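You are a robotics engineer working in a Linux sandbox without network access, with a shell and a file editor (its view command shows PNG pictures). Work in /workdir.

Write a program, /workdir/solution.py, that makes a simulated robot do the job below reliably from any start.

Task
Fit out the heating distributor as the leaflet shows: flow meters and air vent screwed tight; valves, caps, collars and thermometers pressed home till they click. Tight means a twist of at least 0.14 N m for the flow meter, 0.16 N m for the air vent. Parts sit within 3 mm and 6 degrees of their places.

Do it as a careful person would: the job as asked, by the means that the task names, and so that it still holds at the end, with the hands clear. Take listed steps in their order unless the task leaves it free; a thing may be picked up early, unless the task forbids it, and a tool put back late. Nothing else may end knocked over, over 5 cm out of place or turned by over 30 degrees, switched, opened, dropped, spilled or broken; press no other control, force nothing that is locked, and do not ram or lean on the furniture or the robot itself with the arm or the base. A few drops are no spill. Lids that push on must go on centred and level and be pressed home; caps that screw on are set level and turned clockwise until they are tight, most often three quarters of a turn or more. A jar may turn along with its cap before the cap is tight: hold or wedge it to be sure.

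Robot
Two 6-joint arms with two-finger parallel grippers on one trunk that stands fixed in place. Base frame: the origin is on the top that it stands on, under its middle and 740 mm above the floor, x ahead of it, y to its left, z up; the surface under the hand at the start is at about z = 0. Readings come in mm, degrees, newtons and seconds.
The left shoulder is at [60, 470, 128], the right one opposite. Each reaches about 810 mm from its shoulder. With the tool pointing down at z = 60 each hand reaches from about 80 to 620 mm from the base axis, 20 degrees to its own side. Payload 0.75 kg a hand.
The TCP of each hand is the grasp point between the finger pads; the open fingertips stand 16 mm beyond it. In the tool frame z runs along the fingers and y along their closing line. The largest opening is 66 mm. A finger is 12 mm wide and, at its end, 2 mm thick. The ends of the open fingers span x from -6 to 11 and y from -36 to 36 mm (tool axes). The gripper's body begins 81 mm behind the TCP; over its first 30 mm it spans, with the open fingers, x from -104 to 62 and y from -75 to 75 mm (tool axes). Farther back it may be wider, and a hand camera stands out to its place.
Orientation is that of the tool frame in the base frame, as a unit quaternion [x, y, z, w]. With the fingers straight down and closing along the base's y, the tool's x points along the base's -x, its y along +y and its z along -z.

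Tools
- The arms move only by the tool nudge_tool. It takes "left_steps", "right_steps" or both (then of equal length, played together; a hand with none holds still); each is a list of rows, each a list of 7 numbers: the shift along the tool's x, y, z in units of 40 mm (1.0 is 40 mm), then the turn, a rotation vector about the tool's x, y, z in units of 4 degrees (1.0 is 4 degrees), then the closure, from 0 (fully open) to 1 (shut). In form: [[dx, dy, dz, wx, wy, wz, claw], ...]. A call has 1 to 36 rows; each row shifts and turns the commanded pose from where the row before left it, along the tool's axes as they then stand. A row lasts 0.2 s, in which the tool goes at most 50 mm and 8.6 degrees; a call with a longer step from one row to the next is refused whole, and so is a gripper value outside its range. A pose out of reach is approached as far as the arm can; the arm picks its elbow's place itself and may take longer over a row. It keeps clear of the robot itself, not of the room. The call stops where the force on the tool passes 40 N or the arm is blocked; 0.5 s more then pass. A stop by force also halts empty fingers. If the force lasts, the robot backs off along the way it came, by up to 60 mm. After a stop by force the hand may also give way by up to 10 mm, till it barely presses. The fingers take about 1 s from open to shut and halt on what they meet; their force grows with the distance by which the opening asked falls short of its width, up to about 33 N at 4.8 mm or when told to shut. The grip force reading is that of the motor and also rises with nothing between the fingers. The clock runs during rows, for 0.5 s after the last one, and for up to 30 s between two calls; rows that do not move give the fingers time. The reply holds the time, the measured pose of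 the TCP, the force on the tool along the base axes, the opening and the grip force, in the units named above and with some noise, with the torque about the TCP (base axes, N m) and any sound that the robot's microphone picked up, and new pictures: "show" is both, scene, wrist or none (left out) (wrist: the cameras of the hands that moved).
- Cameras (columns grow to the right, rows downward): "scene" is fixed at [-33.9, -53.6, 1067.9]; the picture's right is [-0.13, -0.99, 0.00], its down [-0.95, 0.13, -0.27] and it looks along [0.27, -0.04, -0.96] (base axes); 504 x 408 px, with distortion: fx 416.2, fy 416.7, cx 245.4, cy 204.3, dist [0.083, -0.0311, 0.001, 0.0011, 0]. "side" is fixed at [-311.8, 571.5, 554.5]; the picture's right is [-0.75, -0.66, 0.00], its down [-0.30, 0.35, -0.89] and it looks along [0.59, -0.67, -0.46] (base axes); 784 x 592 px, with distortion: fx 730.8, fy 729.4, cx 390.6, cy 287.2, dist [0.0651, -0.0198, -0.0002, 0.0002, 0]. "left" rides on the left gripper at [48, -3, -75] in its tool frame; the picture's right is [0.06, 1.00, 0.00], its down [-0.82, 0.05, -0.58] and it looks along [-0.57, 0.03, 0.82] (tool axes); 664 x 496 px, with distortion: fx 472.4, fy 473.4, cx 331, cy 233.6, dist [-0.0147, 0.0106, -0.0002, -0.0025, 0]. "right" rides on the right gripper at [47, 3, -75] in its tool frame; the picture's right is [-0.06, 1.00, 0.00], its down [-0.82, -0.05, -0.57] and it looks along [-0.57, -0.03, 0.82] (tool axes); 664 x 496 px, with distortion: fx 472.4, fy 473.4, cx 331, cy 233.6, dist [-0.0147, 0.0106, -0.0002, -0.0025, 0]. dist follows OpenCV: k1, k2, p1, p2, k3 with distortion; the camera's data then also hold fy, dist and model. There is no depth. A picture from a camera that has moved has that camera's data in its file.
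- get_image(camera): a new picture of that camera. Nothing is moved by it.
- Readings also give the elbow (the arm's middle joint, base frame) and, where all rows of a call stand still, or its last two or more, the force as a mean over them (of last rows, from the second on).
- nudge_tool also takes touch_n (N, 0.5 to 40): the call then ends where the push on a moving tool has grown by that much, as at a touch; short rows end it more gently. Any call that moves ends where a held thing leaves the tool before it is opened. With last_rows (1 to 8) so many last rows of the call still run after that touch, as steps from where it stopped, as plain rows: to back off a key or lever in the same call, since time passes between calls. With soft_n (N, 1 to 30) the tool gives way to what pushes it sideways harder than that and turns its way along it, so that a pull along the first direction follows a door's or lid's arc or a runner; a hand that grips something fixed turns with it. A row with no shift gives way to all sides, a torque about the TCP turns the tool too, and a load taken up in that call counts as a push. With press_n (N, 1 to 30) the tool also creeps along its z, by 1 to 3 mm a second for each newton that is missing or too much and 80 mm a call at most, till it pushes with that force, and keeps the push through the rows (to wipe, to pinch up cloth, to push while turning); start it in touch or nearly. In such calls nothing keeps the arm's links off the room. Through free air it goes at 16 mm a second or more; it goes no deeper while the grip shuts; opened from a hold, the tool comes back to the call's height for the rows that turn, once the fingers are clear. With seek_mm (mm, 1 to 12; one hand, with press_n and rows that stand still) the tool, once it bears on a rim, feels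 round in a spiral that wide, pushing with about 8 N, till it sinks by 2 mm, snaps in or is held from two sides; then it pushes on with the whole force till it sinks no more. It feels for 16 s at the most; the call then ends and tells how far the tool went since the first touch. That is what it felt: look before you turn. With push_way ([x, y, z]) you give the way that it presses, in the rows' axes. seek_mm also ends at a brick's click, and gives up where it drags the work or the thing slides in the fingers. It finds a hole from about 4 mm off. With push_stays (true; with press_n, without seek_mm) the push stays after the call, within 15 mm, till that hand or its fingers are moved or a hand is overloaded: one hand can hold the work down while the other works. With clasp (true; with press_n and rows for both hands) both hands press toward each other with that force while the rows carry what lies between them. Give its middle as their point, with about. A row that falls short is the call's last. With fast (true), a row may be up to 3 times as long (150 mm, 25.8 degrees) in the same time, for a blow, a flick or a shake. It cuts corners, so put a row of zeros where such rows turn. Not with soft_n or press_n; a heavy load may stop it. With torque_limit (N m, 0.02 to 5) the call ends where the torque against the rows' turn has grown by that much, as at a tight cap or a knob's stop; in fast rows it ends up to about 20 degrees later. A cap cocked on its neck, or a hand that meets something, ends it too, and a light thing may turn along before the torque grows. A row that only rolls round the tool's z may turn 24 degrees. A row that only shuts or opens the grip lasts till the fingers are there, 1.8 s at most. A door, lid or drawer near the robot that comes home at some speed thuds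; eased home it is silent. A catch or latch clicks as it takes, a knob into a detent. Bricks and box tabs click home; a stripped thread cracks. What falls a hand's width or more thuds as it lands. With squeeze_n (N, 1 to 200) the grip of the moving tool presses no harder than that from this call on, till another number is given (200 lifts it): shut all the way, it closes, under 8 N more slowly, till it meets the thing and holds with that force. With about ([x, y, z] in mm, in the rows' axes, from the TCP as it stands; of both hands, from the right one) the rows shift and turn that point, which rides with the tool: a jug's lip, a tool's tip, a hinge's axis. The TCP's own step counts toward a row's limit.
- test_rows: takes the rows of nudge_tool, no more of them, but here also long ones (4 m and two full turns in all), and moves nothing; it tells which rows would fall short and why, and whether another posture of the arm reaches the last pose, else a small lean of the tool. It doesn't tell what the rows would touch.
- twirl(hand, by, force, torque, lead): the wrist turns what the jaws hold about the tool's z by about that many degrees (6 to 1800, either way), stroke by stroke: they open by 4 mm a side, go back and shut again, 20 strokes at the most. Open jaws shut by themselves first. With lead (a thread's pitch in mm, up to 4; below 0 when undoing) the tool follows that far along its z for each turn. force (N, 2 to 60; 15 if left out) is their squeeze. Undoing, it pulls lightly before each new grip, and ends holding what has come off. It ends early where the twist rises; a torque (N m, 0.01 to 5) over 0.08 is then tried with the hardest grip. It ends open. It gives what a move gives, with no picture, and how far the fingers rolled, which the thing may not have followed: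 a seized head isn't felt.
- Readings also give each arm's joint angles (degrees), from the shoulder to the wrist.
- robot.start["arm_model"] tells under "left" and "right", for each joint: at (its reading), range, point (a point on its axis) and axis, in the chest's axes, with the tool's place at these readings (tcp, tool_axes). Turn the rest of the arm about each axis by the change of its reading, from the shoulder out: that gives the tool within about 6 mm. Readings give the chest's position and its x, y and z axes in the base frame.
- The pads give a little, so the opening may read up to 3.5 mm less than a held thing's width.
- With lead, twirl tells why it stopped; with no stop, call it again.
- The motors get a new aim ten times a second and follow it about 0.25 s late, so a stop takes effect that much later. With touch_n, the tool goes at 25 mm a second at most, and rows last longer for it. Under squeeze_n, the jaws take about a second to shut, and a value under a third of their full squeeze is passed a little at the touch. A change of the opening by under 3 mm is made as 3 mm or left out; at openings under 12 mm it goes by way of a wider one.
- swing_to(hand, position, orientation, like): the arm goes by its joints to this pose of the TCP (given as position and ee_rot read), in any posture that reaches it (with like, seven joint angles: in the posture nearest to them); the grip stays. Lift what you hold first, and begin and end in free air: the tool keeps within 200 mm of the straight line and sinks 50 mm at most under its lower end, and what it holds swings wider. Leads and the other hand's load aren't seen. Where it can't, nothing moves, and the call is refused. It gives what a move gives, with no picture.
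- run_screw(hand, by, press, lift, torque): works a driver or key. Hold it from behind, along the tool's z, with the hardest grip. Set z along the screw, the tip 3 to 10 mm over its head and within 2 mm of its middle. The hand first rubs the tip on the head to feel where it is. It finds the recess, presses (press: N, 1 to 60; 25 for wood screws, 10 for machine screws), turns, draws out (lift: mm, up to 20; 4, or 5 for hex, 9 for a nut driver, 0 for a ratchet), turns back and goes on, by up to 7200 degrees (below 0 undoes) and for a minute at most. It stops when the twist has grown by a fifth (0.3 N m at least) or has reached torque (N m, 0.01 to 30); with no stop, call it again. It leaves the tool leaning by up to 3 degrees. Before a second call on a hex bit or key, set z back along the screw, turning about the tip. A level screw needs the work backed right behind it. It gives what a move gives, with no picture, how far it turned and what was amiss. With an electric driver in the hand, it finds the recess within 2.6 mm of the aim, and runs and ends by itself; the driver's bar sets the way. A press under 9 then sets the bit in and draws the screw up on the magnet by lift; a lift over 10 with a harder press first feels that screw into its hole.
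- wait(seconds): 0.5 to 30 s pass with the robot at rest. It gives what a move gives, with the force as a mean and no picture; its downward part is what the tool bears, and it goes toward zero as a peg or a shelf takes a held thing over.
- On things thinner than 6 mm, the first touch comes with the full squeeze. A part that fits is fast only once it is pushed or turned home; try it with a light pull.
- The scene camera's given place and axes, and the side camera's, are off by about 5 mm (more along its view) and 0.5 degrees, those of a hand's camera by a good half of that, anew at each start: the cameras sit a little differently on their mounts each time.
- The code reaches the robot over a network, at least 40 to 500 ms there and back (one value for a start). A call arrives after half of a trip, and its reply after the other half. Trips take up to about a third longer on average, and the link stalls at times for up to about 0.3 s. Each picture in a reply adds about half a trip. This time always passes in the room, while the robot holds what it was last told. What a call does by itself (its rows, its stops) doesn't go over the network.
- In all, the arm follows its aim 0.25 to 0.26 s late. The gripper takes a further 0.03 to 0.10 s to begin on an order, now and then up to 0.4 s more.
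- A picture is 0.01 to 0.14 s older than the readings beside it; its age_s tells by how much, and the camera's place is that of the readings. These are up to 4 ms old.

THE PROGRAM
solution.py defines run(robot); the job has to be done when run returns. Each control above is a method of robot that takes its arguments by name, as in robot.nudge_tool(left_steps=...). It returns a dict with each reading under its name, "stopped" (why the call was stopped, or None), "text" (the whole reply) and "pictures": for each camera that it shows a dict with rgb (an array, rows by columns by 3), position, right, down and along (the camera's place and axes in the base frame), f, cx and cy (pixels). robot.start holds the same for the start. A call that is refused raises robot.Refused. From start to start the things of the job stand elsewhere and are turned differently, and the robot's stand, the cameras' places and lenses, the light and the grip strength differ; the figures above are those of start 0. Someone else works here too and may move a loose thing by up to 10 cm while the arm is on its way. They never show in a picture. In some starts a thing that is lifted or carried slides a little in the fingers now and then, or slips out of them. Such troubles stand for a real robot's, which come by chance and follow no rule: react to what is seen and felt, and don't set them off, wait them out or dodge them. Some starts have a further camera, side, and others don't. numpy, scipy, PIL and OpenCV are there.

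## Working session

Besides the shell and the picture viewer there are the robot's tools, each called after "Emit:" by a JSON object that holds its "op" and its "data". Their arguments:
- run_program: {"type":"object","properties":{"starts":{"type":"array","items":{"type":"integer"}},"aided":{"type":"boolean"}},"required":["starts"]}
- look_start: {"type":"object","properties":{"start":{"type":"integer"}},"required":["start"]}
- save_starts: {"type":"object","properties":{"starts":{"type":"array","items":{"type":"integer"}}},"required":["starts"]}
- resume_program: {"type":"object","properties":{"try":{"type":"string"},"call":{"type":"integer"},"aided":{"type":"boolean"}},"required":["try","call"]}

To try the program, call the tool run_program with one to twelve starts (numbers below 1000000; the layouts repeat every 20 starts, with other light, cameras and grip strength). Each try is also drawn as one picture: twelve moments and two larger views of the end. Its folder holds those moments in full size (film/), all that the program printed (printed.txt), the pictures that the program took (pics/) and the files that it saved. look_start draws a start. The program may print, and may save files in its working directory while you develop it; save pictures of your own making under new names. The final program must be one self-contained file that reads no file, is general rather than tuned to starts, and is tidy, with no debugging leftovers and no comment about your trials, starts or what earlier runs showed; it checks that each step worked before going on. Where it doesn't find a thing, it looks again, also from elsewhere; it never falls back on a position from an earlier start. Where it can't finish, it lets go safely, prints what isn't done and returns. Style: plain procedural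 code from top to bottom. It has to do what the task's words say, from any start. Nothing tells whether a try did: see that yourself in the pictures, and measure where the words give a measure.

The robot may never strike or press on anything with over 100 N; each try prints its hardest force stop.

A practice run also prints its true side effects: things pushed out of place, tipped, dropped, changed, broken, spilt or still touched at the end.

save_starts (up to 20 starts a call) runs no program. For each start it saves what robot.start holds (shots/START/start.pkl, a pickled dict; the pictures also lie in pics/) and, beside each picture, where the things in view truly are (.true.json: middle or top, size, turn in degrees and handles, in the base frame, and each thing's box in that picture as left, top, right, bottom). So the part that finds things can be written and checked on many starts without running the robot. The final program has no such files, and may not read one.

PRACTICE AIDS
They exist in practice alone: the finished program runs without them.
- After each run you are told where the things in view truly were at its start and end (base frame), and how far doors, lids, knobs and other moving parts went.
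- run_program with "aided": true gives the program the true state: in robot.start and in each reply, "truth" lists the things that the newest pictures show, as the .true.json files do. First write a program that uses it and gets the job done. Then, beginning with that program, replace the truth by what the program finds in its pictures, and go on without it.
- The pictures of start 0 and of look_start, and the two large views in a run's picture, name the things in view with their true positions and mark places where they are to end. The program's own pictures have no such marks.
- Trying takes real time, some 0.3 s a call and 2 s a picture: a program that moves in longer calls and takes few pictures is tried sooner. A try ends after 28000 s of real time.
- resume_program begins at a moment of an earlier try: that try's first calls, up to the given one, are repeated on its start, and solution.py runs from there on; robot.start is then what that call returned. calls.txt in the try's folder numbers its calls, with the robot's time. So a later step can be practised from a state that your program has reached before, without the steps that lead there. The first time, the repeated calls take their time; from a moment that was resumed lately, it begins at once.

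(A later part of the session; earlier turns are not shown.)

```bash
cd /workdir; cat src/g_calib.py src/h_survey.py
```

```text
# ---------------------------------------------------------------- calibration

# What is to be expected of an arm's errors: joints, their give under load, the arm's base, the camera's mount.
USUAL_ERRORS = np.r_[[3] * 6, 0.1, 0.2, 0.4, 0.4, [1.5] * 3, [3] * 3, [0.3] * 3]

# The looks at the distributor: how far along it, distance, turn and tilt of the hand, and the room to keep.
CALIBRATION_LOOKS = [(-40, 200, -70, -10, 30), (-30, 190, 40, 10, 25), (40, 190, 0, 25, 20), (-50, 170, 150, -50, 20),
                     (-50, 170, -110, -45, 20), (-60, 170, -60, 35, 20), (-30, 170, 80, -40, 20)]


def sight_fingers(view):
    """Where the open fingers are before the camera. They are darker than what lies behind them."""
    model = thing(shape("fingers", [], [], both_sides(FINGER_EDGES, view.gap)), tool(view.arm, view.q))
    eye, light = camera(view), blurred(view.light, 2.5)
    points, ways = outline(model, eye)
    across = normals(view, eye, points, ways)
    middles = apply(model.pose, both_sides(np.array([(3, 8, -8)]), view.gap))
    inward = project(view, eye, np.repeat(middles, len(points) // 2, axis=0)) - project(view, eye, points)
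    across *= 3 * np.sign((across * inward).sum(1))[:, None]
    shifts = np.mgrid[-8:8.1:0.8, -6:6.1:0.8, -10:10.1:1.25].reshape(3, -1).T @ model.pose[:3, :3].T
    pixels = project(view, eye, points + shifts[:, None])
    contrast = np.tanh(3 * (sample(light, pixels - across) - sample(light, pixels + across))).mean(1)

    def edges(eye, at):
        points, ways = outline(thing(model.shape, at), eye)
        return points, normals(view, eye, points, ways)

    best = pose(shifts[contrast.argmax()]) @ model.pose
    return snap(view, edges, best, best, spread_of(3, 0.2), 4)


def search_distributor(world, view):
    """The best fit of the distributor anywhere near where it is thought to be."""
    eye, fits = camera(view), []
    model = thing(world.distributor.shape, world.distributor.pose)
    changes = np.array([(x, y, z, 0, 0, yaw) for x, y, z, yaw in
                        product(range(-100, 101, 5), range(-130, 131, 5), (-16, 0, 16), range(-12, 13, 4))], float)
    points, weights = patches(Record(**{**vars(view), "gap": 1e3}), eye, model, [])
    hazy = Record(K=view.K, colours=[blurred(layer, 4) for layer in view.colours])
    scores = np.concatenate([colour_match(hazy, eye, displaced(points, model.pose[:3, 3], batch), weights)
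                             for batch in np.array_split(changes, 20)])
    for _ in range(4):
        best = changes[scores.argmax()]
        scores[length(changes[:, :2] - best[:2]) < 25] = -np.inf
        fits.append(sight_distributor(world, view, moved(model.pose, best), spread_of((4, 4, 10), 3)))
    return max(fits, key=lambda found: found.quality)


def sight_distributor(world, view, guess, spread):
    model = thing(world.distributor.shape, guess)
    hunt(view, model, [], spread, 9)
    return fit(view, model, [], model.pose, spread_of(20, 10), 4)


def find_distributor(robot, world, arm):
    """Look for the distributor from well above, and from other places if it does not show."""
    inward = -np.sign(arm.shoulder[1])
    for x, y, turn in ((0, 0, -20), (0, -60, 20), (0, 70, -20), (-60, 0, 0), (60, 0, -50)):
        point = world.distributor.pose[:3, 3] + (x, y * inward, 0)
        view = view_from(robot, world, arm, point, 270, turn * inward, 10, 50)
        found = search_distributor(world, view)
        if found.quality > 0.45:
            return view, found
    raise Setback("the distributor is not to be seen")


def keep_sighting(world, view, found, of_fingers=False):
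    """Keep a pose as the camera saw it, with the weights that it deserves."""
    slack = np.diag([0.1] * 3 + [0.3] * 3 if of_fingers else [0.35] * 3 + [0.1] * 3) ** 2
    covariance = np.linalg.inv(found.information + 1e-6 * np.eye(6)) + slack
    world.sightings.append(Record(arm=view.arm, q=view.q, seen=inverse(camera(view)) @ found.pose,
                                  of_fingers=of_fingers, weights=np.linalg.inv(np.linalg.cholesky(covariance))))


def calibrate(world):
    """Find the arms' errors and the distributor's place that agree best with all sightings."""
    def adopt(values):
        world.arms[0].errors, world.arms[1].errors, (x, y, z, yaw) = np.split(values, (19, 38))
        world.distributor.pose = pose((x, y, z), (0, 0, yaw))

    def misfit(values):
        adopt(values)
        rows = [values[:38] / np.tile(USUAL_ERRORS, 2), (values[38:] - (300, 0, MIDDLE, 0)) / (50, 80, 0.5, 8)]
        for sighting in world.sightings:
            hand = tool(sighting.arm, sighting.q)
            expected = hand if sighting.of_fingers else world.distributor.pose
            rows.append(sighting.weights @ difference(expected, hand @ mount(sighting.arm) @ sighting.seen))
        return np.concatenate(rows)

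    at = world.distributor.pose
    start = np.r_[world.arms[0].errors, world.arms[1].errors, at[:3, 3], bearing(at[:3, 0])]
    answer = least_squares(misfit, start, loss="soft_l1", f_scale=2.5, x_scale="jac", ftol=1e-4)
    adopt(answer.x)
    return np.sqrt(np.mean(answer.fun ** 2))


def calibrate_arms(robot, world):
    """Show each hand camera the distributor and its own fingers from many postures."""
    world.sightings = []
    for arm in world.arms:
        inward = -np.sign(arm.shoulder[1])
        open_to(arm, WIDEST)
        view, found = find_distributor(robot, world, arm)
        if not world.sightings:
            world.distributor.pose = found.pose
        for count, next_look in enumerate(CALIBRATION_LOOKS + [None], 1):
            fingers = sight_fingers(view)
            if fingers.quality > 0.62:
                keep_sighting(world, view, fingers, of_fingers=True)
            if found.quality > 0.45:
                keep_sighting(world, view, found)
                misfit = calibrate(world)
            if next_look:
                y, distance, turn, tilt, margin = next_look
                point = apply(world.distributor.pose, (0, y * inward, 0))
                view = view_from(robot, world, arm, point, distance, turn * inward, tilt, margin)
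                found = sight_distributor(world, view, world.distributor.pose, spread_of(6 / count, 2 / count))
        if sum(sighting.arm is arm and not sighting.of_fingers for sighting in world.sightings) < 6 or misfit > 2:
            raise Setback("the looks at the distributor do not agree")


# ---------------------------------------------------------------- finding the parts

SURROUNDINGS = shape("surroundings", [(0, 0, 5, 25, 55, PLAIN)], [])


def point_below(view, eye, pixel, height):
    ray = eye[:3, :3] @ np.linalg.solve(view.K, [*pixel, 1])
    return eye[:3, 3] + ray * (height - eye[2, 3]) / min(ray[2], -1e-6)


def paint(mask, view, eye, points, value, border=0):
    """Fill the outline of some points in a mask."""
    if ((points - eye[:3, 3]) @ eye[:3, 2]).min() > 5:
        hull = cv2.convexHull(project(view, eye, points).round().astype(np.int32))
        cv2.fillConvexPoly(mask, hull, value)
        cv2.polylines(mask, [hull], True, value, 2 * border + 1)


def rule_out(mask, view, eye, item):
    border = int(2.5 * view.K[0, 0] / length(item.pose[:3, 3] - eye[:3, 3])) + 1
    for rim in np.split(rim_points(item), len(item.shape.solids)):
        paint(mask, view, eye, rim, 0, border)


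def bench_depth(aside):
    """How far ahead a part can lie, that far left of the middle. A cut-out and the leaflet bound the bench."""
    return 442 if aside < -230 else 492 if aside < 290 else 560


def open_ground(world, view, eye):
    """A mask of the pixels that show the table or a tray."""
    mask = np.zeros(view.light.shape, np.uint8)
    for x, y in product(range(30, 560, 70), range(-630, 630, 70)):
        if x < bench_depth(y):
            paint(mask, view, eye, np.array(list(product((x, x + 70), (y, y + 70), (0,)))) + (0, world.middle, 0), 1)
    for side in (-1, 1):
        for y in np.arange(-156, 156, 39):
            corners = product((side * 20, side * 60), (y, y + 39), (-MIDDLE, 10))
            paint(mask, view, eye, apply(world.distributor.pose, list(corners)), 0, 2)
    rule_out(mask, view, eye, world.distributor)
    for finger in np.split(both_sides(FINGER_POINTS[FINGER_POINTS[:, 2] > -40], view.gap), 2):
        paint(mask, view, eye, apply(tool(view.arm, view.q), finger), 0, 4)
    return mask


def share_in_sight(view, eye, item, others):
    return in_sight(view, eye, rim_points(item), others).mean()


def neighbours(world, item):
    return [other for other in world.things if other is not item and length(other.pose[:3, 3] - item.pose[:3, 3]) < 90]


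def resting_spread(item):
    """How far a resting thing may be from where it is thought to be."""
    return spread_of((2.5, 2.5, 1.5), 0.7 if abs(item.pose[2, 2]) > 0.99 else (4, 4, 8))


def guesses_at(world, view, eye, pixel, colour):
    """Things that may be what a spot of colour shows, each with how unusual it would be."""
    guesses, floor = [], floor_at(world, point_below(view, eye, pixel, 15))
    for kind, tilt, height, colours, rarity in (rest for rest in RESTS if colour in rest[3]):
        tinted = kind.solids[kind.solids[:, 5] == colour]
        anchor = (0, 0, np.average(tinted[:, 2:4].mean(1), weights=(tinted[:, 3] - tinted[:, 2]) * tinted[:, 4]))
        tries = []
        for yaw in range(0, 360, 20) if tilt % 180 else (0,):
            at = leaning((0, 0, floor + height), yaw, tilt)
            at[:2, 3] = (point_below(view, eye, pixel, apply(at, anchor)[2]) - apply(at, anchor))[:2]
            tries.append(best_nudge(view, eye, thing(kind, at), [], NUDGES))
        tries.sort(key=lambda each: -each[0])
        other_way = [each for each in tries if each[1][:3, 2] @ tries[0][1][:3, 2] < 0.5]
        guesses += [(score - rarity / 2, rarity, thing(kind, at)) for score, at in tries[:1] + other_way[:1]]
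    guesses.sort(key=lambda guess: -guess[0])
    return [(rarity, item) for score, rarity, item in guesses[:7] if score > max(0.3, guesses[0][0] - 0.3)]


def overlap(item, other):
    return length(item.pose[:3, 3] - other.pose[:3, 3]) < 45 and min(
        thing_distance(a, apply(b.pose, [(0, 0, z) for z in b.shape.solids[:, 2:4].mean(1)])).min()
        for a, b in ((item, other), (other, item))) < -1


def merit(world, view, item, rarity):
    """How well a thing, once fitted, explains its part of a picture; zero if it does not."""
    others = [other for other in neighbours(world, item) if not overlap(item, other)]
    refit(view, item, others, resting_spread(item), 3)
    item.share = share_in_sight(view, camera(view), item, others)
    worth = item.quality + 0.6 * item.colour - rarity - 0.2 * (1 - item.share)
    on_bench = item.pose[0, 3] < bench_depth(item.pose[1, 3] - world.middle)
    too_pale = item.colour < 0.5 and bool(np.isin(item.shape.solids[:, 5], (RED, BLUE)).any())
    return worth * (worth > 0.62 and item.quality > 0.27 and item.share > 0.25 and on_bench and not too_pale)


def survey(world, view):
    """Bring the list of loose things up to date with what a picture shows. A thing that was known stays
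    unless its colours are gone, or another explains them clearly better."""
    eye = camera(view)
    ground = open_ground(world, view, eye)
    mask = ground.copy()
    for item in list(world.things):
        others, item.merit, middle = neighbours(world, item), np.inf, item.pose[:3, 3]
        in_the_open = sample(ground, project(view, eye, middle)) and length(middle - eye[:3, 3]) < 450
        if not in_the_open or share_in_sight(view, eye, item, others) < 0.7:
            rule_out(mask, view, eye, item)
        elif best_nudge(view, eye, item, others, NUDGES / 3)[0] < 0.25:
            forget(world, item)
        else:
            trial = thing(item.shape, item.pose)
            item.merit = merit(world, view, trial, 0.05 if item.shape.name == "nest" else -0.05)
            item.pose = trial.pose if item.merit else item.pose
    scale = view.K[0, 0] / max(eye[2, 3] - 20, 100)
    for colour in (RED, BLUE, BRASS, BLACK):
        spots = blurred(view.colours[colour] * mask, 3 * scale) * mask
        while spots.max() > 0.45:
            pixel = cv2.minMaxLoc(spots)[3]
            cv2.circle(spots, pixel, int(14 * scale), 0, -1)
            guesses = [(merit(world, view, item, rarity), item)
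                       for rarity, item in guesses_at(world, view, eye, pixel, colour)]
            best, item = max(guesses, key=lambda guess: guess[0], default=(0, None))
            if best and item.share < 0.55:
                rule_out(mask, view, eye, item)
            elif best:
                item.merit = best
                rivals = [other for other in world.things if overlap(item, other)]
                winner = max(rivals + [item], key=lambda each: getattr(each, "merit", 0))
                world.things = [other for other in world.things if not overlap(item, other)] + [winner]
                rule_out(mask, view, eye, winner)
            spots *= mask


def stranger_near(world, view, point):
    """Whether a picture shows the colours of a part close to a point, where no part is known to be."""
    eye, near = camera(view), np.zeros(view.light.shape, np.uint8)
    paint(near, view, eye, rim_points(thing(SURROUNDINGS, pose((*point[:2], 0)))), 1)
    mask = near * open_ground(world, view, eye)
    for item in world.things:
        rule_out(mask, view, eye, item)
    scale = view.K[0, 0] / length(point - eye[:3, 3])
    return max(blurred(view.colours[colour] * mask, 4 * scale).max() for colour in (RED, BLUE, BRASS)) > 0.7


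def forget(world, item):
    """Take a thing off the list; its nest stays."""
    world.things = [other for other in world.things if other is not item]
    if item.shape.nest:
        world.things.append(thing(item.shape.nest, pose((*item.pose[:2, 3], TRAY_FLOOR + item.shape.nest.half))))


def is_fixed(item):
    """Whether a thing is a nest or stands in one."""
    return item.shape.name == "nest" or item.shape.nest is not None


def place_trays(world):
    """Tell where the trays are from the nests that were found."""
    nests = [item.pose[:2, 3] for item in world.things if is_fixed(item)]
    for side, tray in world.trays.items():
        drawn = apply(tray, np.c_[TRAY_NESTS[side], np.zeros(len(TRAY_NESTS[side]))])

        def misses(changes):
            changes = np.insert(np.atleast_2d(changes), [2, 2, 2], 0, axis=1)
            gaps = length(displaced(drawn, tray[:3, 3], changes)[:, :, None, :2] - np.reshape(nests, (-1, 2)))
            return np.c_[gaps.min(2, initial=12), changes[:, [0, 1, 5]] / (25, 25, 5)]

        changes = np.array(list(product(range(-100, 101, 5), range(-100, 101, 5), range(-12, 13, 3))), float)
        x, y, yaw = least_squares(lambda change: misses(change)[0], changes[(misses(changes) ** 2).sum(1).argmin()]).x
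        world.trays[side] = moved(tray, (x, y, 0, 0, 0, yaw))


def survey_spot(robot, world, arm, point, distance, turn=0):
    open_to(arm, WIDEST)
    survey(world, view_from(robot, world, arm, point, distance, turn))


def survey_tray(robot, world, arm):
    for x, y in ((30, -60), (30, 60), (-60, 60), (-60, -60)):
        survey_spot(robot, world, arm, apply(world.trays[arm.side], (x, y * np.sign(arm.shoulder[1]), 10)), 290)
    place_trays(world)


def loose(world, kind):
    return [item for item in world.things if item.shape.bare is kind]


def search_for(robot, world, kind):
    """Look over the trays and the rest of the bench, again and from other sides, till one more such part shows."""
    arms = sorted(world.arms, key=lambda arm: arm.side != kind.tray)
    spots = [(arms[0], x, y) for x, y in ((330, 255), (330, 375), (200, 110), (400, 110))]
    spots += [(arms[1], x, y) for x, y in ((200, 110), (400, 110), (330, 300))]
    spots += [(arms[0], x, y) for x, y in ((190, 280), (460, 300), (320, 500))]
    for (distance, turn), (arm, x, y) in product(((300, 0), (220, 60), (220, -60)), spots):
        known = len(loose(world, kind))
        survey_spot(robot, world, arm, np.array([x, world.middle + y * np.sign(arm.shoulder[1]), 10]), distance, turn)
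        if len(loose(world, kind)) > known:
            return
    if not loose(world, kind):
        raise Failure(f"no {kind.name} is to be found")
```

```bash
cd /workdir; cat src/i_plan.py src/j_hands.py
```

```text
# ---------------------------------------------------------------- seats and grasps

PAD = np.array([4.0, 0, 9.0])        # the middle of the finger pads, in the tool frame
TIP = np.array([4.5, 0, 17])         # the middle between the fingertips
TIPS = FINGER_POINTS[FINGER_POINTS[:, 2] > -10]
PADS = TIPS[TIPS[:, 1] < 2]          # their inner faces
DRAG_WAY = 42
REACH, SURE_REACH = 665, 615         # how far from its shoulder an arm sets parts: at first, and once it has failed
STATIONS = {"flow meter": (37, 46, 55), "valve insert": (7,)}       # other heights at which a lying part can be lifted

# The tilts at which each part can be put down.
LAYINGS = {"flow meter": [99], "air vent": [90], "collar": [0, 90], "valve insert": [0, 81], "cap": [0, 90],
           "red thermometer": [56, 90], "blue thermometer": [56, 90]}


def seat(kind, x, y, mouth, rest, home, twist=None, shoulder=None, straddle=3):
    """A part's place on the distributor. Its foot enters at the height mouth, is let go at rest and ends at home.
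    It is screwed tight with a twist, or else pressed on its shoulder with the fingertips straddle apart."""
    return Record(shape=kind, x=x, y=y, mouth=mouth, rest=rest, home=home, twist=twist, shoulder=shoulder,
                  straddle=straddle, foot=None, done=False, turned=0, presses=0, clicks=0)


def leaflet():
    """The seats, step by step as the leaflet numbers them."""
    return [[seat(FLOW_METER, FLOW_BAR, y, 84, 79.5, 74, twist=0.14) for y in CIRCUITS],
            [seat(AIR_VENT, FLOW_BAR, VENT_END, 84, 78.5, 74.5, twist=0.16)],
            [seat(COLLAR, FLOW_BAR, y, 136, 92, 90, shoulder=12, straddle=22) for y in CIRCUITS],
            [seat(VALVE, RETURN_BAR, y, 90, 74, 72, shoulder=28, straddle=10) for y in CIRCUITS],
            [seat(CAP, RETURN_BAR, y, 106, 87, 85.5, shoulder=27) for y in CIRCUITS],
            [seat(RED_THERMOMETER, FLOW_BAR, WELL_END, 94, 80, 74.5, shoulder=33)],
            [seat(BLUE_THERMOMETER, RETURN_BAR, WELL_END, 94, 80, 74.5, shoulder=33)]]


def over(world, place, height):
    return apply(world.distributor.pose, (place.x, place.y, height - MIDDLE))


def seated(world, place, foot, spin=0):
    """The pose of a part over its seat, with its foot at that height."""
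    return world.distributor.pose @ pose((place.x, place.y, foot + place.shape.half - MIDDLE), (0, 0, spin))


def in_reach(world, arm, place):
    return length(over(world, place, MIDDLE) - arm.shoulder) < (SURE_REACH if arm.failed else REACH)


def assembly(world, without=None):
    """The distributor's shape with the parts that are in their seats."""
    body = DISTRIBUTOR
    for place in sum(world.steps, []):
        if place.foot is not None and place is not without:
            body = joined(body, place.shape, (place.x, place.y, place.foot + place.shape.half - MIDDLE))
    return body


def note_foot(world, place, foot):
    place.foot = foot
    world.distributor.shape = assembly(world)


def grasp(kind, lean, station=None):
    """The hand in a part's frame, leaning by that much from the part's axis; on its grip, or at a station along it."""
    hand = hand_pose((0, 0, 0), 0, lean) @ pose(-PAD)
    if abs(lean) > 70:
        return raised(hand, kind.grip.mean() if station is None else station - kind.half)
    return raised(hand, kind.grip[0] + 1 - apply(hand, TIPS)[:, 2].min())


def width_at(kind, station, reach=0):
    """The width of a part at its grip, or its greatest width within reach of a station along it."""
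    if station is None:
        return kind.width
    low, high = (kind.solids[:, 2:4] + kind.half).T
    return 2 * kind.solids[(low < station + reach) & (high > station - reach), 4].max()


def stands(item):
    return abs(item.pose[2, 2]) > 0.97


def gripping(world, item, grip):
    """The hand that takes a resting thing with a grip, and the thing's pose in that hand."""
    middle, axis = item.pose[:3, 3], item.pose[:3, 2]
    yaw, tilt = (0, 180 * (axis[2] < 0)) if stands(item) else (bearing(axis), angle_between(axis, UP))
    frame = leaning(middle, yaw, tilt) @ pose(turn=(0, 0, grip.spin))
    hand = frame @ grasp(item.shape.bare, grip.lean, grip.station)
    lowest = apply(hand, both_sides(TIPS, grip.gap))[:, 2].min()
    hand = raised(hand, max(grip.lift, floor_at(world, middle) + 1.3 - lowest))
    return hand, inverse(hand) @ frame


def cheapest(offers, room, enough=4.0):
    """Of offers (cost first), the one that is cheapest once a lack of room is counted in; or None."""
    best = None
    for offer in sorted((offer for offer in offers if np.isfinite(offer[0])), key=lambda offer: offer[0]):
        if best and offer[0] >= best[0]:
            break
        spare = room(*offer[1:])
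        cost = offer[0] + 4 * (1 - min(spare, enough) / enough) ** 2
        if spare > 0 and (best is None or cost < best[0]):
            best = (cost, *offer[1:])
    return best


def room_to_grip(world, hand, width, gap, item=None):
    """The room to spare beside the fingers as they come in and as they close; they may come close to the floor."""
    closing = np.vstack([both_sides(PADS, opening) for opening in np.arange(width, gap, 2.5)])
    room = distance_to_room(world, apply(hand, closing), [item], -4).min() + world.leeway / 4
    for back in (0, 12, 30):
        if room > 0:
            coming = clearance(world, along(hand, -back), gap, spared=[item], floor=-4)
            room = min(room, coming + back / 10 + world.leeway)
    return room


def plan_taking(world, arm, item, lean, spins=None, station=None, lift=0):
    """How best to take a thing with this lean: (cost, grip) or None."""
    kind, offers = item.shape.bare, []
    width = width_at(kind, station)
    from_above = [half + roll for half in (0, 180) for roll in range(-24, 25, 12)]
    for spin in spins or (range(0, 360, 15) if stands(item) else from_above):
        grip = Record(lean=lean, spin=spin, station=station, lift=lift, width=width, gap=width + 14)
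        hand, in_hand = gripping(world, item, grip)
        shallow = length((inverse(in_hand) - grasp(kind, lean, station))[:3, 3])
        if hand[2, 2] < -0.55 and shallow < 5:
            cost = strain(arm, hand) + (shallow / 3) ** 2 + (0 if stands(item) else abs((spin + 90) % 180 - 90) / 8)
            cost += sum(5 * np.exp(-(length(difference(hand, failed)) / 30) ** 2) for failed in world.failed_grips)
            offers += [(cost + tight, Record(**{**vars(grip), "gap": width + spare}))
                       for spare, tight in ((14, 0), (7, 1), (4, 3))]
    return cheapest(offers, lambda grip: room_to_grip(world, gripping(world, item, grip)[0], width, grip.gap, item))


def plan_setting(world, arm, place, in_hand, wanted=None):
    """The turn at which a part, held as in_hand, is best set into its seat: (cost, spin) or None."""
    held = thing(place.shape, in_hand)

    def hand(foot, spin):
        return seated(world, place, foot, spin) @ inverse(in_hand)

    def room(spin):
        spare = clearance(world, hand(place.rest, spin), place.shape.width + 9)
        if spare < 0:
            return spare
        return min(spare, clearance(world, hand(place.mouth + 12, spin), place.shape.width, held) - 2)

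    spins = range(0, 360, 10) if in_reach(world, arm, place) else ()
    return cheapest([(strain(arm, hand(place.mouth + 12, spin)) + 0.1 * strain(arm, hand(place.rest, spin))
                      + (0 if wanted in (None, spin) else 2), spin) for spin in spins], room)


def plan_move(world, item, places):
    """How best to bring a loose part to one of some seats in one go, or None."""
    best = None
    for lean, arm in product(sorted(range(-65, 66, 5), key=abs), world.arms):
        slant = (lean / 35) ** 2
        taking = (best is None or slant < best.cost) and plan_taking(world, arm, item, lean)
        for place in places if taking and (best is None or slant + taking[0] < best.cost) else ():
            setting = plan_setting(world, arm, place, inverse(grasp(place.shape, lean)))
            if setting and item.shape.nest is STEM_NEST:        # a dial keeps facing the robot
                skew = bearing(world.trays[place.shape.tray][:3, 0])
                taking = plan_taking(world, arm, item, lean, [setting[1] + skew]) or taking
            if setting and (best is None or slant + taking[0] + setting[0] < best.cost):
                best = Record(cost=slant + taking[0] + setting[0], item=item, arm=arm, grip=taking[1], place=place,
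                              spin=setting[1])
    return best


def plan_pickup(world, item):
    """How best to take a thing only to put it down elsewhere or another way round, or None."""
    ways = [(((abs(lean) - 90) / 35) ** 2, lean, None, 0) for lean in range(-135, 136, 15)]
    ways += [(cost + 2 * (lift > 0), lean, station, lift)
             for lean, lift in product((90, -90, 105, -105, 75, -75), (0, 4.5))
             for cost, station in [(0, None)] + [(2, station) for station in STATIONS.get(item.shape.name, ())]]
    best = None
    for (cost, lean, station, lift), arm in product(sorted(ways, key=lambda way: way[0]), world.arms):
        taking = (best is None or cost < best.cost) and plan_taking(world, arm, item, lean, None, station, lift)
        if taking and (best is None or cost + taking[0] < best.cost):
            best = Record(cost=cost + taking[0], item=item, arm=arm, grip=taking[1], place=None)
    return best


def plan_dragging(world, item):
    """How best to draw a thing that cannot be gripped into the open with the shut fingertips, or None."""
    middle, offers = item.pose[:3, 3], []
    for heading, turn, tilt, height in product(range(0, 360, 20), range(0, 360, 45), (0, 20, -20), (5, 12)):
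        way = pose(turn=(0, 0, heading))[:3, 0]
        behind = middle + way * (((rim_points(item) - middle) @ way).min() - 12)
        start = hand_pose((*behind[:2], floor_at(world, middle) + height), heading + turn, tilt) @ pose(-TIP)
        outward = min(length(middle + DRAG_WAY * way - tray[:3, 3]) for tray in world.trays.values()) / 10
        cost = outward + height / 12 + RANDOM.random()
        offers += [(cost + strain(arm, start), arm, start, way) for arm in world.arms]

    def room(arm, start, way):
        spare = clearance(world, start, 0, floor=-4)
        for shift in np.linspace(12, DRAG_WAY, 4) if spare > 0 else ():
            points = rim_points(item, 3) + (shift - 6) * way
            spare = min(spare, clearance(world, pose(shift * way) @ start, 0, spared=[item], floor=-4),
                        distance_to_room(world, points, [item], -20).min() + 2)
        return spare

    best = cheapest(offers, room)
    return best and Record(cost=best[0], item=item, arm=best[1], grip=None, place=None, start=best[2], way=best[3])


def laying_ground(world, arm):
    """The arm that is to take the held part again, and the spots where it may be put for that arm: on or before
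    the tray, or before the distributor if only the other arm reaches its seats."""
    empty = [place for place in sum(world.steps, []) if place.shape is arm.held.shape and place.foot is None]
    if any(in_reach(world, arm, place) for place in empty):
        spots = [(x, y, 0) for x, y in product([-170, *range(-90, 91, 15)], range(-105, 106, 15))]
        return arm, apply(world.trays[arm.side], spots)
    spots = [(x, y, 0) for x, y in product(range(140, 216, 15), range(-120, 121, 15))]
    return next(other for other in world.arms if other is not arm), np.array(spots, float)


def plan_laying(world, arm, topple=0):
    """Where the held part is best put down, so that it is easy to take again; or None.
    If the hand cannot bring it to rest, it is let go at a slant from which it topples."""
    kind, offers, (taker, spots) = arm.held.shape, [], laying_ground(world, arm)
    tilts = {rest + slant for rest in LAYINGS[kind.name] for slant in (topple, -topple) if rest or not topple}
    for tilt, turn, spin in product(tilts, range(-150, 181, 30), (0, 180)):
        at = leaning((0, 0, 0), turn, tilt) @ pose(turn=(0, 0, spin))
        if (at @ inverse(arm.held.pose))[2, 2] > -0.55:
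            continue
        height = -rim_points(thing(kind, at))[:, 2].min()
        for spot in spots:
            floor = floor_at(world, spot)
            at = leaning(spot + (floor + height) * UP, bearing(taker.shoulder - spot) + turn, tilt)
            again = at @ pose(turn=(0, 0, 180)) @ grasp(kind, 0 if tilt == 0 else -45 if abs(turn) < 70 else -90)
            at = at @ pose(turn=(0, 0, spin))
            hand = at @ inverse(arm.held.pose)
            askew = (tilt > 0) * (1 + min((turn / 60) ** 2, 3) + 6 * (abs(turn) > 70))
            cost = strain(arm, hand) + min(strain(taker, again), 5) + askew + 2 * (floor == 0)
            offers.append((cost + 0.3 * RANDOM.random(), at, hand, again))

    def room(at, *hands):
        spare = distance_to_room(world, rim_points(thing(kind, at), 5), floor=-20).min() - 4
        for hand in hands:
            spare = spare if spare < 0 else min(spare, room_to_grip(world, hand, kind.width, kind.width + 14))
        return spare

    best = cheapest(offers, room, 8)
    if best is None and topple < 45:
        return plan_laying(world, arm, topple + 15)


# ---------------------------------------------------------------- taking and setting

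HOVER = 25          # how far over its seat's mouth a part is held for the last look


def carried(arm):
    """The held part as it stands in the room."""
    return thing(arm.held.shape, tool(arm) @ arm.held.pose)


def sight_held(view):
    """Measure how the part lies in the fingers: square to the pads, or else askew. False if it does not show."""
    arm = view.arm
    square, askew = carried(arm), carried(arm)
    part = square if refit(view, square, [], spread_of((4, 0.4, 4), (1, 8, 1), tool(arm)), 14) else None
    if square.quality < 0.45 and refit(view, askew, [], spread_of((5, 1, 5), (9, 12, 9), tool(arm)), 24):
        part = askew if askew.quality > square.quality + 0.1 else part
    if part:
        arm.held.pose = inverse(tool(arm)) @ part.pose
    return bool(part)


def track_distributor(world, view, others):
    """Follow the distributor, which may have slid on the bench. False if too little of it shows."""
    if len(visible_edges(view, camera(view), world.distributor, others)[0]) < 70:
        return False
    for slack in (1, 3):
        model = thing(world.distributor.shape, world.distributor.pose)
        refit(view, model, others, spread_of((2.5 * slack, 2.5 * slack, 0.2), (0.03, 0.03, 0.8 * slack)), 3)
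        if model.quality > 0.35:
            world.distributor.pose = pose((*model.pose[:2, 3], MIDDLE), (0, 0, bearing(model.pose[:3, 0])))
            return True
    return False


def view_seat(robot, world, arm, place, turn):
    """A clear picture of a seat and of the distributor round it."""
    view = view_from(robot, world, arm, over(world, place, MIDDLE), 190, turn)
    if not track_distributor(world, view, [carried(arm)] if arm.held else []):
        raise Setback("the distributor is not where it was")
    return view


def holds(arm):
    """Whether the fingers are shut on the part, and on nothing besides it."""
    return arm.held is not None and arm.claw == 1 and arm.held.least_gap < arm.gap < arm.held.widest_gap


def draw_out(robot, world, arm):
    """Bring the held part and the fingers out from under whatever overhangs them."""
    def room(shift):
        way = [(*np.divide(shift, 2), 3)] + [(*shift, rise) for rise in range(5, 34, 7)]
        spare = min(clearance(world, pose(step) @ tool(arm), arm.gap, arm.held, floor=-20) for step in way)
        return min(spare, 0) - length(shift) / 8

    shift = max(product((0, -5, 5, -11, 11, -18, 18), repeat=2), key=room)
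    if any(shift):
        glide(robot, arm, pose((*shift, 5)) @ tool(arm), 4)


def take(robot, world, plan):
    """Look at a loose part from close by, close the fingers on it and lift it."""
    arm, item, grip, kind = plan.arm, plan.item, plan.grip, plan.item.shape.bare
    open_to(arm, WIDEST)
    planned = gripping(world, item, grip)[0]
    world.failed_grips.append(planned)
    view = arrive(robot, world, arm, along(planned, -55), planned)
    there = refit(view, item, neighbours(world, item), resting_spread(item), 10)
    hand, in_hand = gripping(world, item, grip)
    if not there or length(difference(planned, hand)[3:]) > 25:
        raise Setback(f"the {kind.name} is not where it was")
    if len(world.failed_grips) == 1 and stranger_near(world, view, item.pose[:3, 3]):
        raise Setback(f"something has come to lie beside the {kind.name}")
    if room_to_grip(world, hand, grip.width, grip.gap, item) < -1.5:
        raise Setback(f"no room for the fingers beside the {kind.name}")
    open_to(arm, grip.gap)
    glide(robot, arm, along(hand, -20))
    glide(robot, arm, hand, 5)
    arm.held = thing(kind, inverse(tool(arm)) @ hand @ in_hand)
    arm.held.pose[1, 3], arm.held.by_grip = 0, grip.station is None
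    arm.held.least_gap, arm.held.widest_gap = grip.width - 5, width_at(kind, grip.station, 12) + 0.3
    forget(world, item)
    set_gap(robot, arm, 0, squeeze_n=200 if arm.held.by_grip else 12)
    if holds(arm):
        arm.held.widest_gap = kind.width + 3       # once lifted, it may shift in the fingers
        if not item.shape.nest:
            draw_out(robot, world, arm)
        glide(robot, arm, raised(tool(arm), 32))
    if not holds(arm):
        raise Setback(f"the fingers did not get the {kind.name}")
    world.failed_grips, world.leeway = [], 0


def let_go(robot, world, arm):
    """Open the fingers a little, without strain in the arm, and draw them back."""
    relax(robot, arm)
    set_gap(robot, arm, arm.held.shape.width + 9, squeeze_n=200)
    arm.held = None
    hand = tool(arm)
    glide(robot, arm, raised(along(hand, -15), 20), 6)


def lay_down(robot, world, arm):
    """Put the held part on a free spot."""
    at = plan_laying(world, arm)
    if at is None:
        raise Setback("no room to put the part down")
    hand = at @ inverse(arm.held.pose)
    spare = 0.5 if sight_held(arrive(robot, world, arm, raised(hand, 40), hand)) else 4
    hand = at @ inverse(arm.held.pose)
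    fingertips = apply(hand, both_sides(TIPS, arm.gap))[:, 2].min()
    glide(robot, arm, raised(hand, max(spare, floor_at(world, at[:3, 3]) + 1 - fingertips)), 5, free=False)
    world.things.append(thing(arm.held.shape, at))
    world.lay_downs += 1
    let_go(robot, world, arm)


def drag(robot, world, plan):
    """Draw a thing aside with the shut fingertips, and see where it has got to."""
    arm, start = plan.arm, plan.start
    open_to(arm, 0)
    arrive(robot, world, arm, raised(start, 45), start)
    glide(robot, arm, start, 5)
    glide(robot, arm, pose(DRAG_WAY * plan.way) @ start, 4)
    glide(robot, arm, raised(pose(-5 * plan.way) @ tool(arm), 50))
    plan.item.pose = pose((DRAG_WAY - 6) * plan.way) @ plan.item.pose
    survey_spot(robot, world, arm, plan.item.pose[:3, 3], 240)


def foot_of(world, arm, place):
    """Where the held part's foot is: sideways from its seat's axis, and its height."""
    part = inverse(world.distributor.pose) @ carried(arm).pose
    return apply(part, (0, 0, -place.shape.half)) - (place.x, place.y, -MIDDLE)


def line_up(robot, world, arm, place, spin):
    """Hold the part over its seat and measure both, till they agree with the plan. The answer is the spin,
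    or None if the part cannot be set as it is held."""
    tracked = False
    for _ in range(5):
        setting = plan_setting(world, arm, place, arm.held.pose, spin)
        if setting is None:
            break
        spin = setting[1]
        planned = seated(world, place, place.mouth + HOVER, spin) @ inverse(arm.held.pose)
        view = arrive(robot, world, arm, planned, raised(planned, -HOVER))
        if not sight_held(view):
            break
        tracked = track_distributor(world, view, [carried(arm)]) or tracked
        change = difference(planned, seated(world, place, place.mouth + HOVER, spin) @ inverse(arm.held.pose))
        if not tracked:
            tracked = bool(view_seat(robot, world, arm, place, 0))
        elif length(change[:3]) < 5 and length(change[3:]) < 4:
            return spin
    return None


def swaying(arm, path, radius):
    """A path with a widening spiral laid over it. The shoulder is left out, so that it keeps its push."""
    links = np.array(frames(arm, path[0]))
    rates = np.cross(links[np.arange(6), :3, AXES.argmax(1)], links[-1, :3, 3] - links[:, :3, 3])
    rates[1] = 0
    turns = rates @ np.linalg.inv(rates.T @ rates + 900 * np.eye(3))
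    radii = np.r_[np.linspace(0.3, 1, len(path) - 2), 0, 0] * radius
    return [q + r * turns @ (np.cos(row), np.sin(row), 0) for row, (q, r) in enumerate(zip(path, radii))]


def lower(robot, world, arm, place, spin):
    """Lower the part into its seat by stages, so that it bears only lightly on what stops it.
    At the mouth, and wherever it sticks, the hand works it in with small circles."""
    def line(start, end, pace):
        start, end = (seated(world, place, foot, spin) @ inverse(arm.held.pose) for foot in (start, end))
        return straight_line(arm, start, end, pace)

    unhindered(follow(robot, arm, line(place.mouth + HOVER - 4, place.mouth + 4, 4)))
    foot, radius = foot_of(world, arm, place)[2], 2
    while foot > place.rest + 1.5 and radius < 5.5:
        goal = max(min(foot, place.mouth + 2) - 7, place.rest - 3)
        path = swaying(arm, line(foot, goal, (foot - goal) / 22), radius) if radius else line(foot, goal, 1.5)
        unhindered(follow(robot, arm, path, free=False))
        before, foot = foot, foot_of(world, arm, place)[2]
        radius = 0 if foot < min(goal + 2.5, before - 2) else max(radius + 1, 2)


def is_down(robot, world, arm, place):
    """Whether the held part stands well inside its seat. A picture tells if it has slid or turned in the fingers."""
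    view = look(robot, arm)
    part = carried(arm)
    shows = refit(view, part, [world.distributor], spread_of((2.5, 0.4, 2.5), (1, 4, 1), tool(arm)), 8)
    if shows and part.quality > 0.4:
        arm.held.pose = inverse(tool(arm)) @ part.pose
    tilt = angle_between(carried(arm).pose[:3, 2], UP)
    return tilt < 5 and foot_of(world, arm, place)[2] < place.rest + max(2.5, 0.4 * (place.mouth - place.rest))


def clicks(world):
    return sum(arm.clicks for arm in world.arms)


def set_in(robot, world, arm, place, spin):
    """Put the held part into its seat and let it go."""
    place.turned, place.clicks = 0, clicks(world)
    for _ in range(4):
        spin = line_up(robot, world, arm, place, spin)
        if spin is None:
            break
        lower(robot, world, arm, place, spin)
        if is_down(robot, world, arm, place) or clicks(world) > place.clicks:
            note_foot(world, place, place.rest)
            world.lay_downs = 0
            let_go(robot, world, arm)
            return
        relax(robot, arm)
        glide(robot, arm, raised(tool(arm), place.mouth + 12 - foot_of(world, arm, place)[2]), 5)
    arm.failed = True
    lay_down(robot, world, arm)
    raise Setback(f"the {place.shape.name} did not go into its seat")
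```

```bash
cd /workdir; cat src/k_fasten.py src/m_job.py
```

```text
# ---------------------------------------------------------------- screwing and pressing

STROKE_PACE = 15        # degrees a row
THREAD = 1080           # degrees from a part's first thread to its last
TIGHT_MARGIN = 0.17     # N m beyond the twist that is asked for: the wrist's own friction shows in the reading
ROCKING = np.radians([0, 0, 0, 0.6, 0.5, 3])


def sight_seated(world, view, place):
    """Whether a picture shows a part standing in its seat; and the part, if it shows there or close by."""
    part = thing(place.shape, seated(world, place, place.foot))
    clear = refit(view, part, [thing(assembly(world, without=place), world.distributor.pose)], spread_of((1, 1, 2), 2))
    off = difference(seated(world, place, place.foot), part.pose)
    there = part.quality + 0.3 * part.colour > 0.45 and length(off[:2]) < 3 and length(off[3:5]) < 7 and off[2] > -5
    if there and off[2] > 2 and not place.twist:
        note_foot(world, place, place.foot + off[2])
    return there, part if clear else None


def check_seat(robot, world, arm, place):
    """Make sure, from several sides if need be, that a part stands in its seat."""
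    for turn in (0, 60, -60):
        there, part = sight_seated(world, view_seat(robot, world, arm, place, turn), place)
        if there:
            return
    note_foot(world, place, None)
    if part:
        world.things.append(part)
    raise Setback(f"the {place.shape.name} is not in its seat")


def come_down(robot, world, arm, place, hand, gap):
    """Look at a seated part from above, then lower the fingers to just over the pose that hand() gives.
    The shoulder does nearly all of it, so that no other joint has to turn round against its friction."""
    def arrive_above():
        return arrive(robot, world, arm, tool(arm, dipped(arm, readings_for(arm, hand()), -45)), hand())

    open_to(arm, WIDEST)
    view = arrive_above()
    if not (track_distributor(world, view, []) and sight_seated(world, view, place)[0]):
        check_seat(robot, world, arm, place)
        track_distributor(world, arrive_above(), [])
    q = readings_for(arm, hand())
    open_to(arm, gap)
    unhindered(follow(robot, arm, joint_line(arm, arm.q, dipped(arm, q, -25), 6)))
    unhindered(follow(robot, arm, joint_line(arm, arm.q, dipped(arm, q, -6), 6)))


def tip_height(arm):
    return apply(tool(arm), TIP)[2]


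def grip_height(place):
    """The height at which the fingertips hold a part's grip from its first turn to its last."""
    return place.home + place.shape.half + place.shape.grip[0] + 5.5


def keep_height(robot, arm, height):
    """Bring the fingertips near a height, from above."""
    if tip_height(arm) < height - 2.5:
        dip(robot, arm, tip_height(arm) - height - 4, 3)
    if tip_height(arm) > height + 1.5:
        dip(robot, arm, tip_height(arm) - height, 3)


def screwing_hand(world, arm, place, roll):
    """The upright hand round a part's grip, with its last joint at that angle."""
    q = readings_for(arm, hand_pose(over(world, place, grip_height(place) + TIP[2]), 0))
    return tool(arm, np.r_[q[:5], np.radians(roll)])


def free_rolls(world, arm, place, gap):
    """The longest sweep of the last joint in which the open fingers stay clear of the neighbours."""
    best, first = (0, 0), None
    for roll in range(-150, 151, 10):
        if clearance(world, raised(screwing_hand(world, arm, place, roll), -1), gap) > 1:
            first = roll if first is None else first
            best = max(best, (first, roll), key=lambda sweep: sweep[1] - sweep[0])
        else:
            first = None
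    return best


def roll_by(robot, arm, angle, pace, **options):
    rows = int(np.ceil(abs(angle) / pace))
    arm.aim = arm.aim + np.eye(6)[5] * np.radians(angle)
    return send(robot, arm, [(0, 0, 0, 0, 0, angle / rows)] * rows + [(0,) * 6], **options)


def is_tight(robot, arm, place):
    """Turn on slowly and tell whether the twist rises to what is needed."""
    for _ in range(7):
        unhindered(roll_by(robot, arm, 2.5, 1.3))
        if arm.twist > place.twist + TIGHT_MARGIN:
            return True
    return False


def stroke(robot, arm, place, last):
    """Grip a part and turn it till the last joint is near that angle. True if it came tight."""
    set_gap(robot, arm, 0, squeeze_n=200)
    if abs(arm.gap + 1.4 - place.shape.width) > 1.5:
        raise Setback(f"the fingers did not get the {place.shape.name}")
    before = np.degrees(arm.q[5])
    stopped = roll_by(robot, arm, last - 18 - before, STROKE_PACE, torque_limit=0.15)["stopped"]
    tight = bool(stopped) and is_tight(robot, arm, place)
    place.turned += np.degrees(arm.q[5]) - before
    return tight


def screw(robot, world, place):
    """Turn a part clockwise, stroke by stroke, till it is tight."""
    gap = place.shape.width + 8
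    arm = min(world.arms, key=lambda arm: length(over(world, place, 100) - arm.shoulder))
    first, last = free_rolls(world, arm, place, gap)
    if last - first < 50:
        raise Setback("no room to turn the part")
    come_down(robot, world, arm, place, lambda: screwing_hand(world, arm, place, first), gap)
    for _ in range(int(2 * THREAD / (last - first - 18))):
        keep_height(robot, arm, grip_height(place))
        tight = stroke(robot, arm, place, last)
        note_foot(world, place, np.interp(place.turned, (0, THREAD), (place.rest, place.home)))
        set_gap(robot, arm, gap)
        if tight:
            break
        unhindered(roll_by(robot, arm, first - np.degrees(arm.q[5]), 23))
    dip(robot, arm, -55, 9)
    if not tight or place.turned < 0.9 * THREAD:
        raise Setback(f"the {place.shape.name} did not screw home")
    place.done = True
    note_foot(world, place, place.home)


def fingertip(tilt):
    """The point between the fingertips that is lowest when the hand is tilted that way, in the tool frame."""
    return TIP + (5.75 * np.sign(tilt), 0, 0)


def pressing_hand(world, place, foot, yaw, tilt):
    """The hand with its fingertips on the shoulder of a part whose foot is at that height."""
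    return hand_pose(over(world, place, foot + place.shoulder), yaw, tilt) @ pose(-fingertip(tilt))


def push(robot, arm, q, tip, force):
    """Command the joints so far beyond the readings q that the tip, held up there, presses straight down.
    The wrist rocks a little meanwhile, which frees a part that is cocked in its bore."""
    links = np.array(frames(arm, q))
    torques = force * leverage(links, apply(links[-1], tip))
    arm.sense = np.sign(torques) * (0, 1, 1, 0, 0, 0)
    aim = q + lead(arm, q) + COMPLIANCE * torques
    shares = ((0.4, 0), (0.8, 1), (1, 1), (1, -1), (1, -1), (1, 0))
    return steer(robot, arm, [arm.aim + share * (aim - arm.aim) + rock * ROCKING for share, rock in shares])


def plan_pressing(world, place):
    """The arm, and the turn and tilt of its hand, for pressing a part. The hand leans only in the arm's own
    plane, where the wrist is stiff."""
    def room(arm, yaw, tilt):
        return clearance(world, pressing_hand(world, place, place.foot + 1, yaw, tilt), place.straddle) + 2.5

    offers = []
    for arm in world.arms:
        outward = bearing(over(world, place, 0) - arm.shoulder)
        ways = [(outward + turn, 0) for turn in range(0, 360, 15)]
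        ways += [way for lean in (10, 17) for way in ((outward, lean), (outward + 180, -lean))]
        offers += [(strain(arm, pressing_hand(world, place, place.foot, *way)) + (way[1] / 30) ** 2
                    + (0.3 + place.presses) * RANDOM.random(), arm, *way) for way in ways]
    best = cheapest(offers, room, 3)
    if best is None:
        raise Setback("no room to press the part")
    return best[1:]


def press(robot, world, place):
    """Push a part down with the fingertips, harder and harder, till it clicks."""
    def left_to_go():
        return apply(tool(arm), fingertip(tilt))[2] - place.home - place.shoulder

    arm, yaw, tilt = plan_pressing(world, place)
    come_down(robot, world, arm, place, lambda: pressing_hand(world, place, place.foot, yaw, tilt), place.straddle)
    q = dipped(arm, arm.q, left_to_go())
    for force in range(5, 40, 4):
        stopped = push(robot, arm, q, fingertip(tilt), force)["stopped"]
        if stopped or clicks(world) > place.clicks or left_to_go() < -5:
            break
    missed = left_to_go() < -5
    relax(robot, arm)
    dip(robot, arm, -50, 9)
    place.presses += 1
    place.done = clicks(world) > place.clicks
    if place.done:
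        note_foot(world, place, place.home)
    elif missed or place.presses % 4 == 0:
        check_seat(robot, world, arm, place)
        raise Setback(f"the {place.shape.name} did not click")


# ---------------------------------------------------------------- the job

def choose(world, places):
    """What to take for one of these empty seats. Parts that lie come first, while there is most room on the
    distributor, and those that were missed twice come last. One that cannot go there at once is turned round,
    and a thing that is in its way is moved."""
    def rank(item):
        return sum(length(hand[:3, 3] - item.pose[:3, 3]) < 40 for hand in world.failed_grips) // 2, stands(item)

    def best(plans):
        detour = 6 + 4 * world.lay_downs
        return min(filter(None, plans), key=lambda plan: plan.cost + (0 if plan.place else detour), default=None)

    items = loose(world, places[0].shape)
    for turn in sorted(set(map(rank, items))):
        group = [item for item in items if rank(item) == turn]
        plan = best(plan_move(world, item, places) for item in group)
        if plan is None or (plan.cost > 6 and not stands(plan.item)):
            plan = best([plan] + [plan_pickup(world, item) for item in group])
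        if plan:
            return plan
    return best(plan_pickup(world, other) for item in items for other in neighbours(world, item)
                if not is_fixed(other) and thing_distance(other, rim_points(item)).min() < 20)


def make_plan(world, places):
    """A choice with room to spare if there is one, else a tight one, else a way to drag a part into the open."""
    for leeway in (0, 2, 4):
        world.leeway = leeway
        plan = choose(world, places)
        if plan:
            return plan
    world.leeway = 0
    return next(filter(None, (plan_dragging(world, item) for item in loose(world, places[0].shape))), None)


def find_plan(robot, world, places):
    """Choose what to take, look at it and at what is round it, and choose again with that in mind."""
    looked = []
    for _ in range(5):
        plan = make_plan(world, places)
        if plan is None:
            search_for(robot, world, places[0].shape)
            plan = make_plan(world, places)
        world.dead_ends = 0 if plan else world.dead_ends + 1
        if world.dead_ends > 2:
            raise Failure(f"the {places[0].shape.name} lies where it cannot be taken")
        if plan is None:
            break
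        point = plan.item.pose[:3, 3]
        if any(length(point - spot) < 40 for spot in looked):
            return plan
        looked.append(point)
        survey_spot(robot, world, plan.arm, point, 200)
    raise Setback(f"no way to take the {places[0].shape.name}")


def advance(robot, world, step):
    """Do the next thing that a step of the leaflet needs."""
    unfastened = [place for place in step if place.foot is not None and not place.done]
    empty = [place for place in step if place.foot is None]
    holding = [arm for arm in world.arms if arm.held]
    if holding:
        arm = holding[0]
        settings = [(plan_setting(world, arm, place, arm.held.pose), place) for place in empty
                    if place.shape is arm.held.shape and arm.held.by_grip]
        settings = [(*setting, place) for setting, place in settings if setting]
        if settings:
            _, spin, place = min(settings, key=lambda setting: setting[0])
            set_in(robot, world, arm, place, spin)
        else:
            lay_down(robot, world, arm)
    elif unfastened:
        (screw if unfastened[0].twist else press)(robot, world, unfastened[0])
    else:
        plan = find_plan(robot, world, empty)
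        if plan.place:
            take(robot, world, plan)
            set_in(robot, world, plan.arm, plan.place, plan.spin)
        elif plan.grip:
            take(robot, world, plan)
            lay_down(robot, world, plan.arm)
        else:
            drag(robot, world, plan)


def back_off(robot, world):
    """Bring a hand that is down among the things straight up, empty unless it has a proper hold."""
    for arm in world.arms:
        if not arm.parked:
            relax(robot, arm)
            if not holds(arm):
                arm.held = None
                set_gap(robot, arm, min(arm.gap + 9, WIDEST) if arm.claw == 1 else arm.gap)
            rise = min(70, 190 - tool(arm)[2, 3])
            if rise > 0:
                follow(robot, arm, straight_line(arm, tool(arm), raised(tool(arm), rise), 6))


def take_stock(robot, world, kind):
    """After a setback, see where the distributor and the loose parts now are."""
    back_off(robot, world)
    arm = min(world.arms, key=lambda arm: (arm.held is not None, arm.side != kind.tray))
    open_to(arm, WIDEST)
    view, found = find_distributor(robot, world, arm)
    world.distributor.pose = pose((*found.pose[:2, 3], MIDDLE), (0, 0, bearing(found.pose[:3, 0])))
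    survey(world, view)
    if arm.side == kind.tray:
        survey_tray(robot, world, arm)


def get_ready(robot, world):
    for attempt in range(3):
        try:
            for arm in world.arms:
                park(robot, world, arm)
            calibrate_arms(robot, world)
            world.middle = world.distributor.pose[1, 3]
            for arm in world.arms:
                world.trays[arm.side] = pose((TRAY_AHEAD, world.middle + TRAY_ASIDE * np.sign(arm.shoulder[1]), 0))
            for arm in world.arms[::-1]:
                survey_tray(robot, world, arm)
            return
        except Setback as trouble:
            print("Setback:", trouble)
            back_off(robot, world)
    raise Failure("the arms could not be calibrated")


def fit_part(robot, world, step):
    """Work at a step of the leaflet till one more of its parts is home."""
    home = sum(place.done for place in step)
    in_doubt, setbacks = False, 0
    for arm in world.arms:
        arm.unreached, arm.failed = [], False
    for _ in range(30):
        try:
            if in_doubt:
                take_stock(robot, world, step[0].shape)
                in_doubt = False
            advance(robot, world, step)
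        except Setback as trouble:
            print("Setback:", trouble)
            in_doubt, setbacks = True, setbacks + 1
        if sum(place.done for place in step) > home:
            return
        if setbacks > 9:
            break
    raise Failure(f"the {step[0].shape.name} could not be fitted")


def withdraw(robot, world):
    """Put down what is still held and take the hands away."""
    for arm in world.arms:
        try:
            back_off(robot, world)
            if arm.held:
                lay_down(robot, world, arm)
            park(robot, world, arm)
        except Setback as trouble:
            print("Setback:", trouble)


def make_world(robot):
    return Record(arms=[make_arm(robot, side) for side in ("left", "right")], steps=leaflet(),
                  distributor=thing(DISTRIBUTOR, pose((305, 0, MIDDLE))),       # where to look for it first
                  sightings=[], things=[], trays={}, middle=0, failed_grips=[], leeway=0, lay_downs=0, dead_ends=0)


def run(robot):
    world = make_world(robot)
    try:
        get_ready(robot, world)
        for step in world.steps:
            for _ in step:
                fit_part(robot, world, step)
    except (Failure, Setback) as trouble:
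        print("Stopped:", trouble)
    withdraw(robot, world)
    left = [place.shape.name for place in sum(world.steps, []) if not place.done]
    print("Not done: " + ", ".join(left) if left else "The distributor is fitted out.")
```

```bash
cd /workdir; cp solution.py bak/solution_036.py; grep -n -i -E "truth|open\(|pickle|savez|imwrite|debug|trace" solution.py
```

```text
816:    def is_open(first, last):
821:        way = [q, above] if any(rise) and within_limits(above) and is_open(q, above) else [q]
823:        return [way] + [way + [lift] for lift in lifts if within_limits(lift) and is_open(way[-1], lift)]
826:    if is_open(start, end):
831:            if is_open(*across):
```

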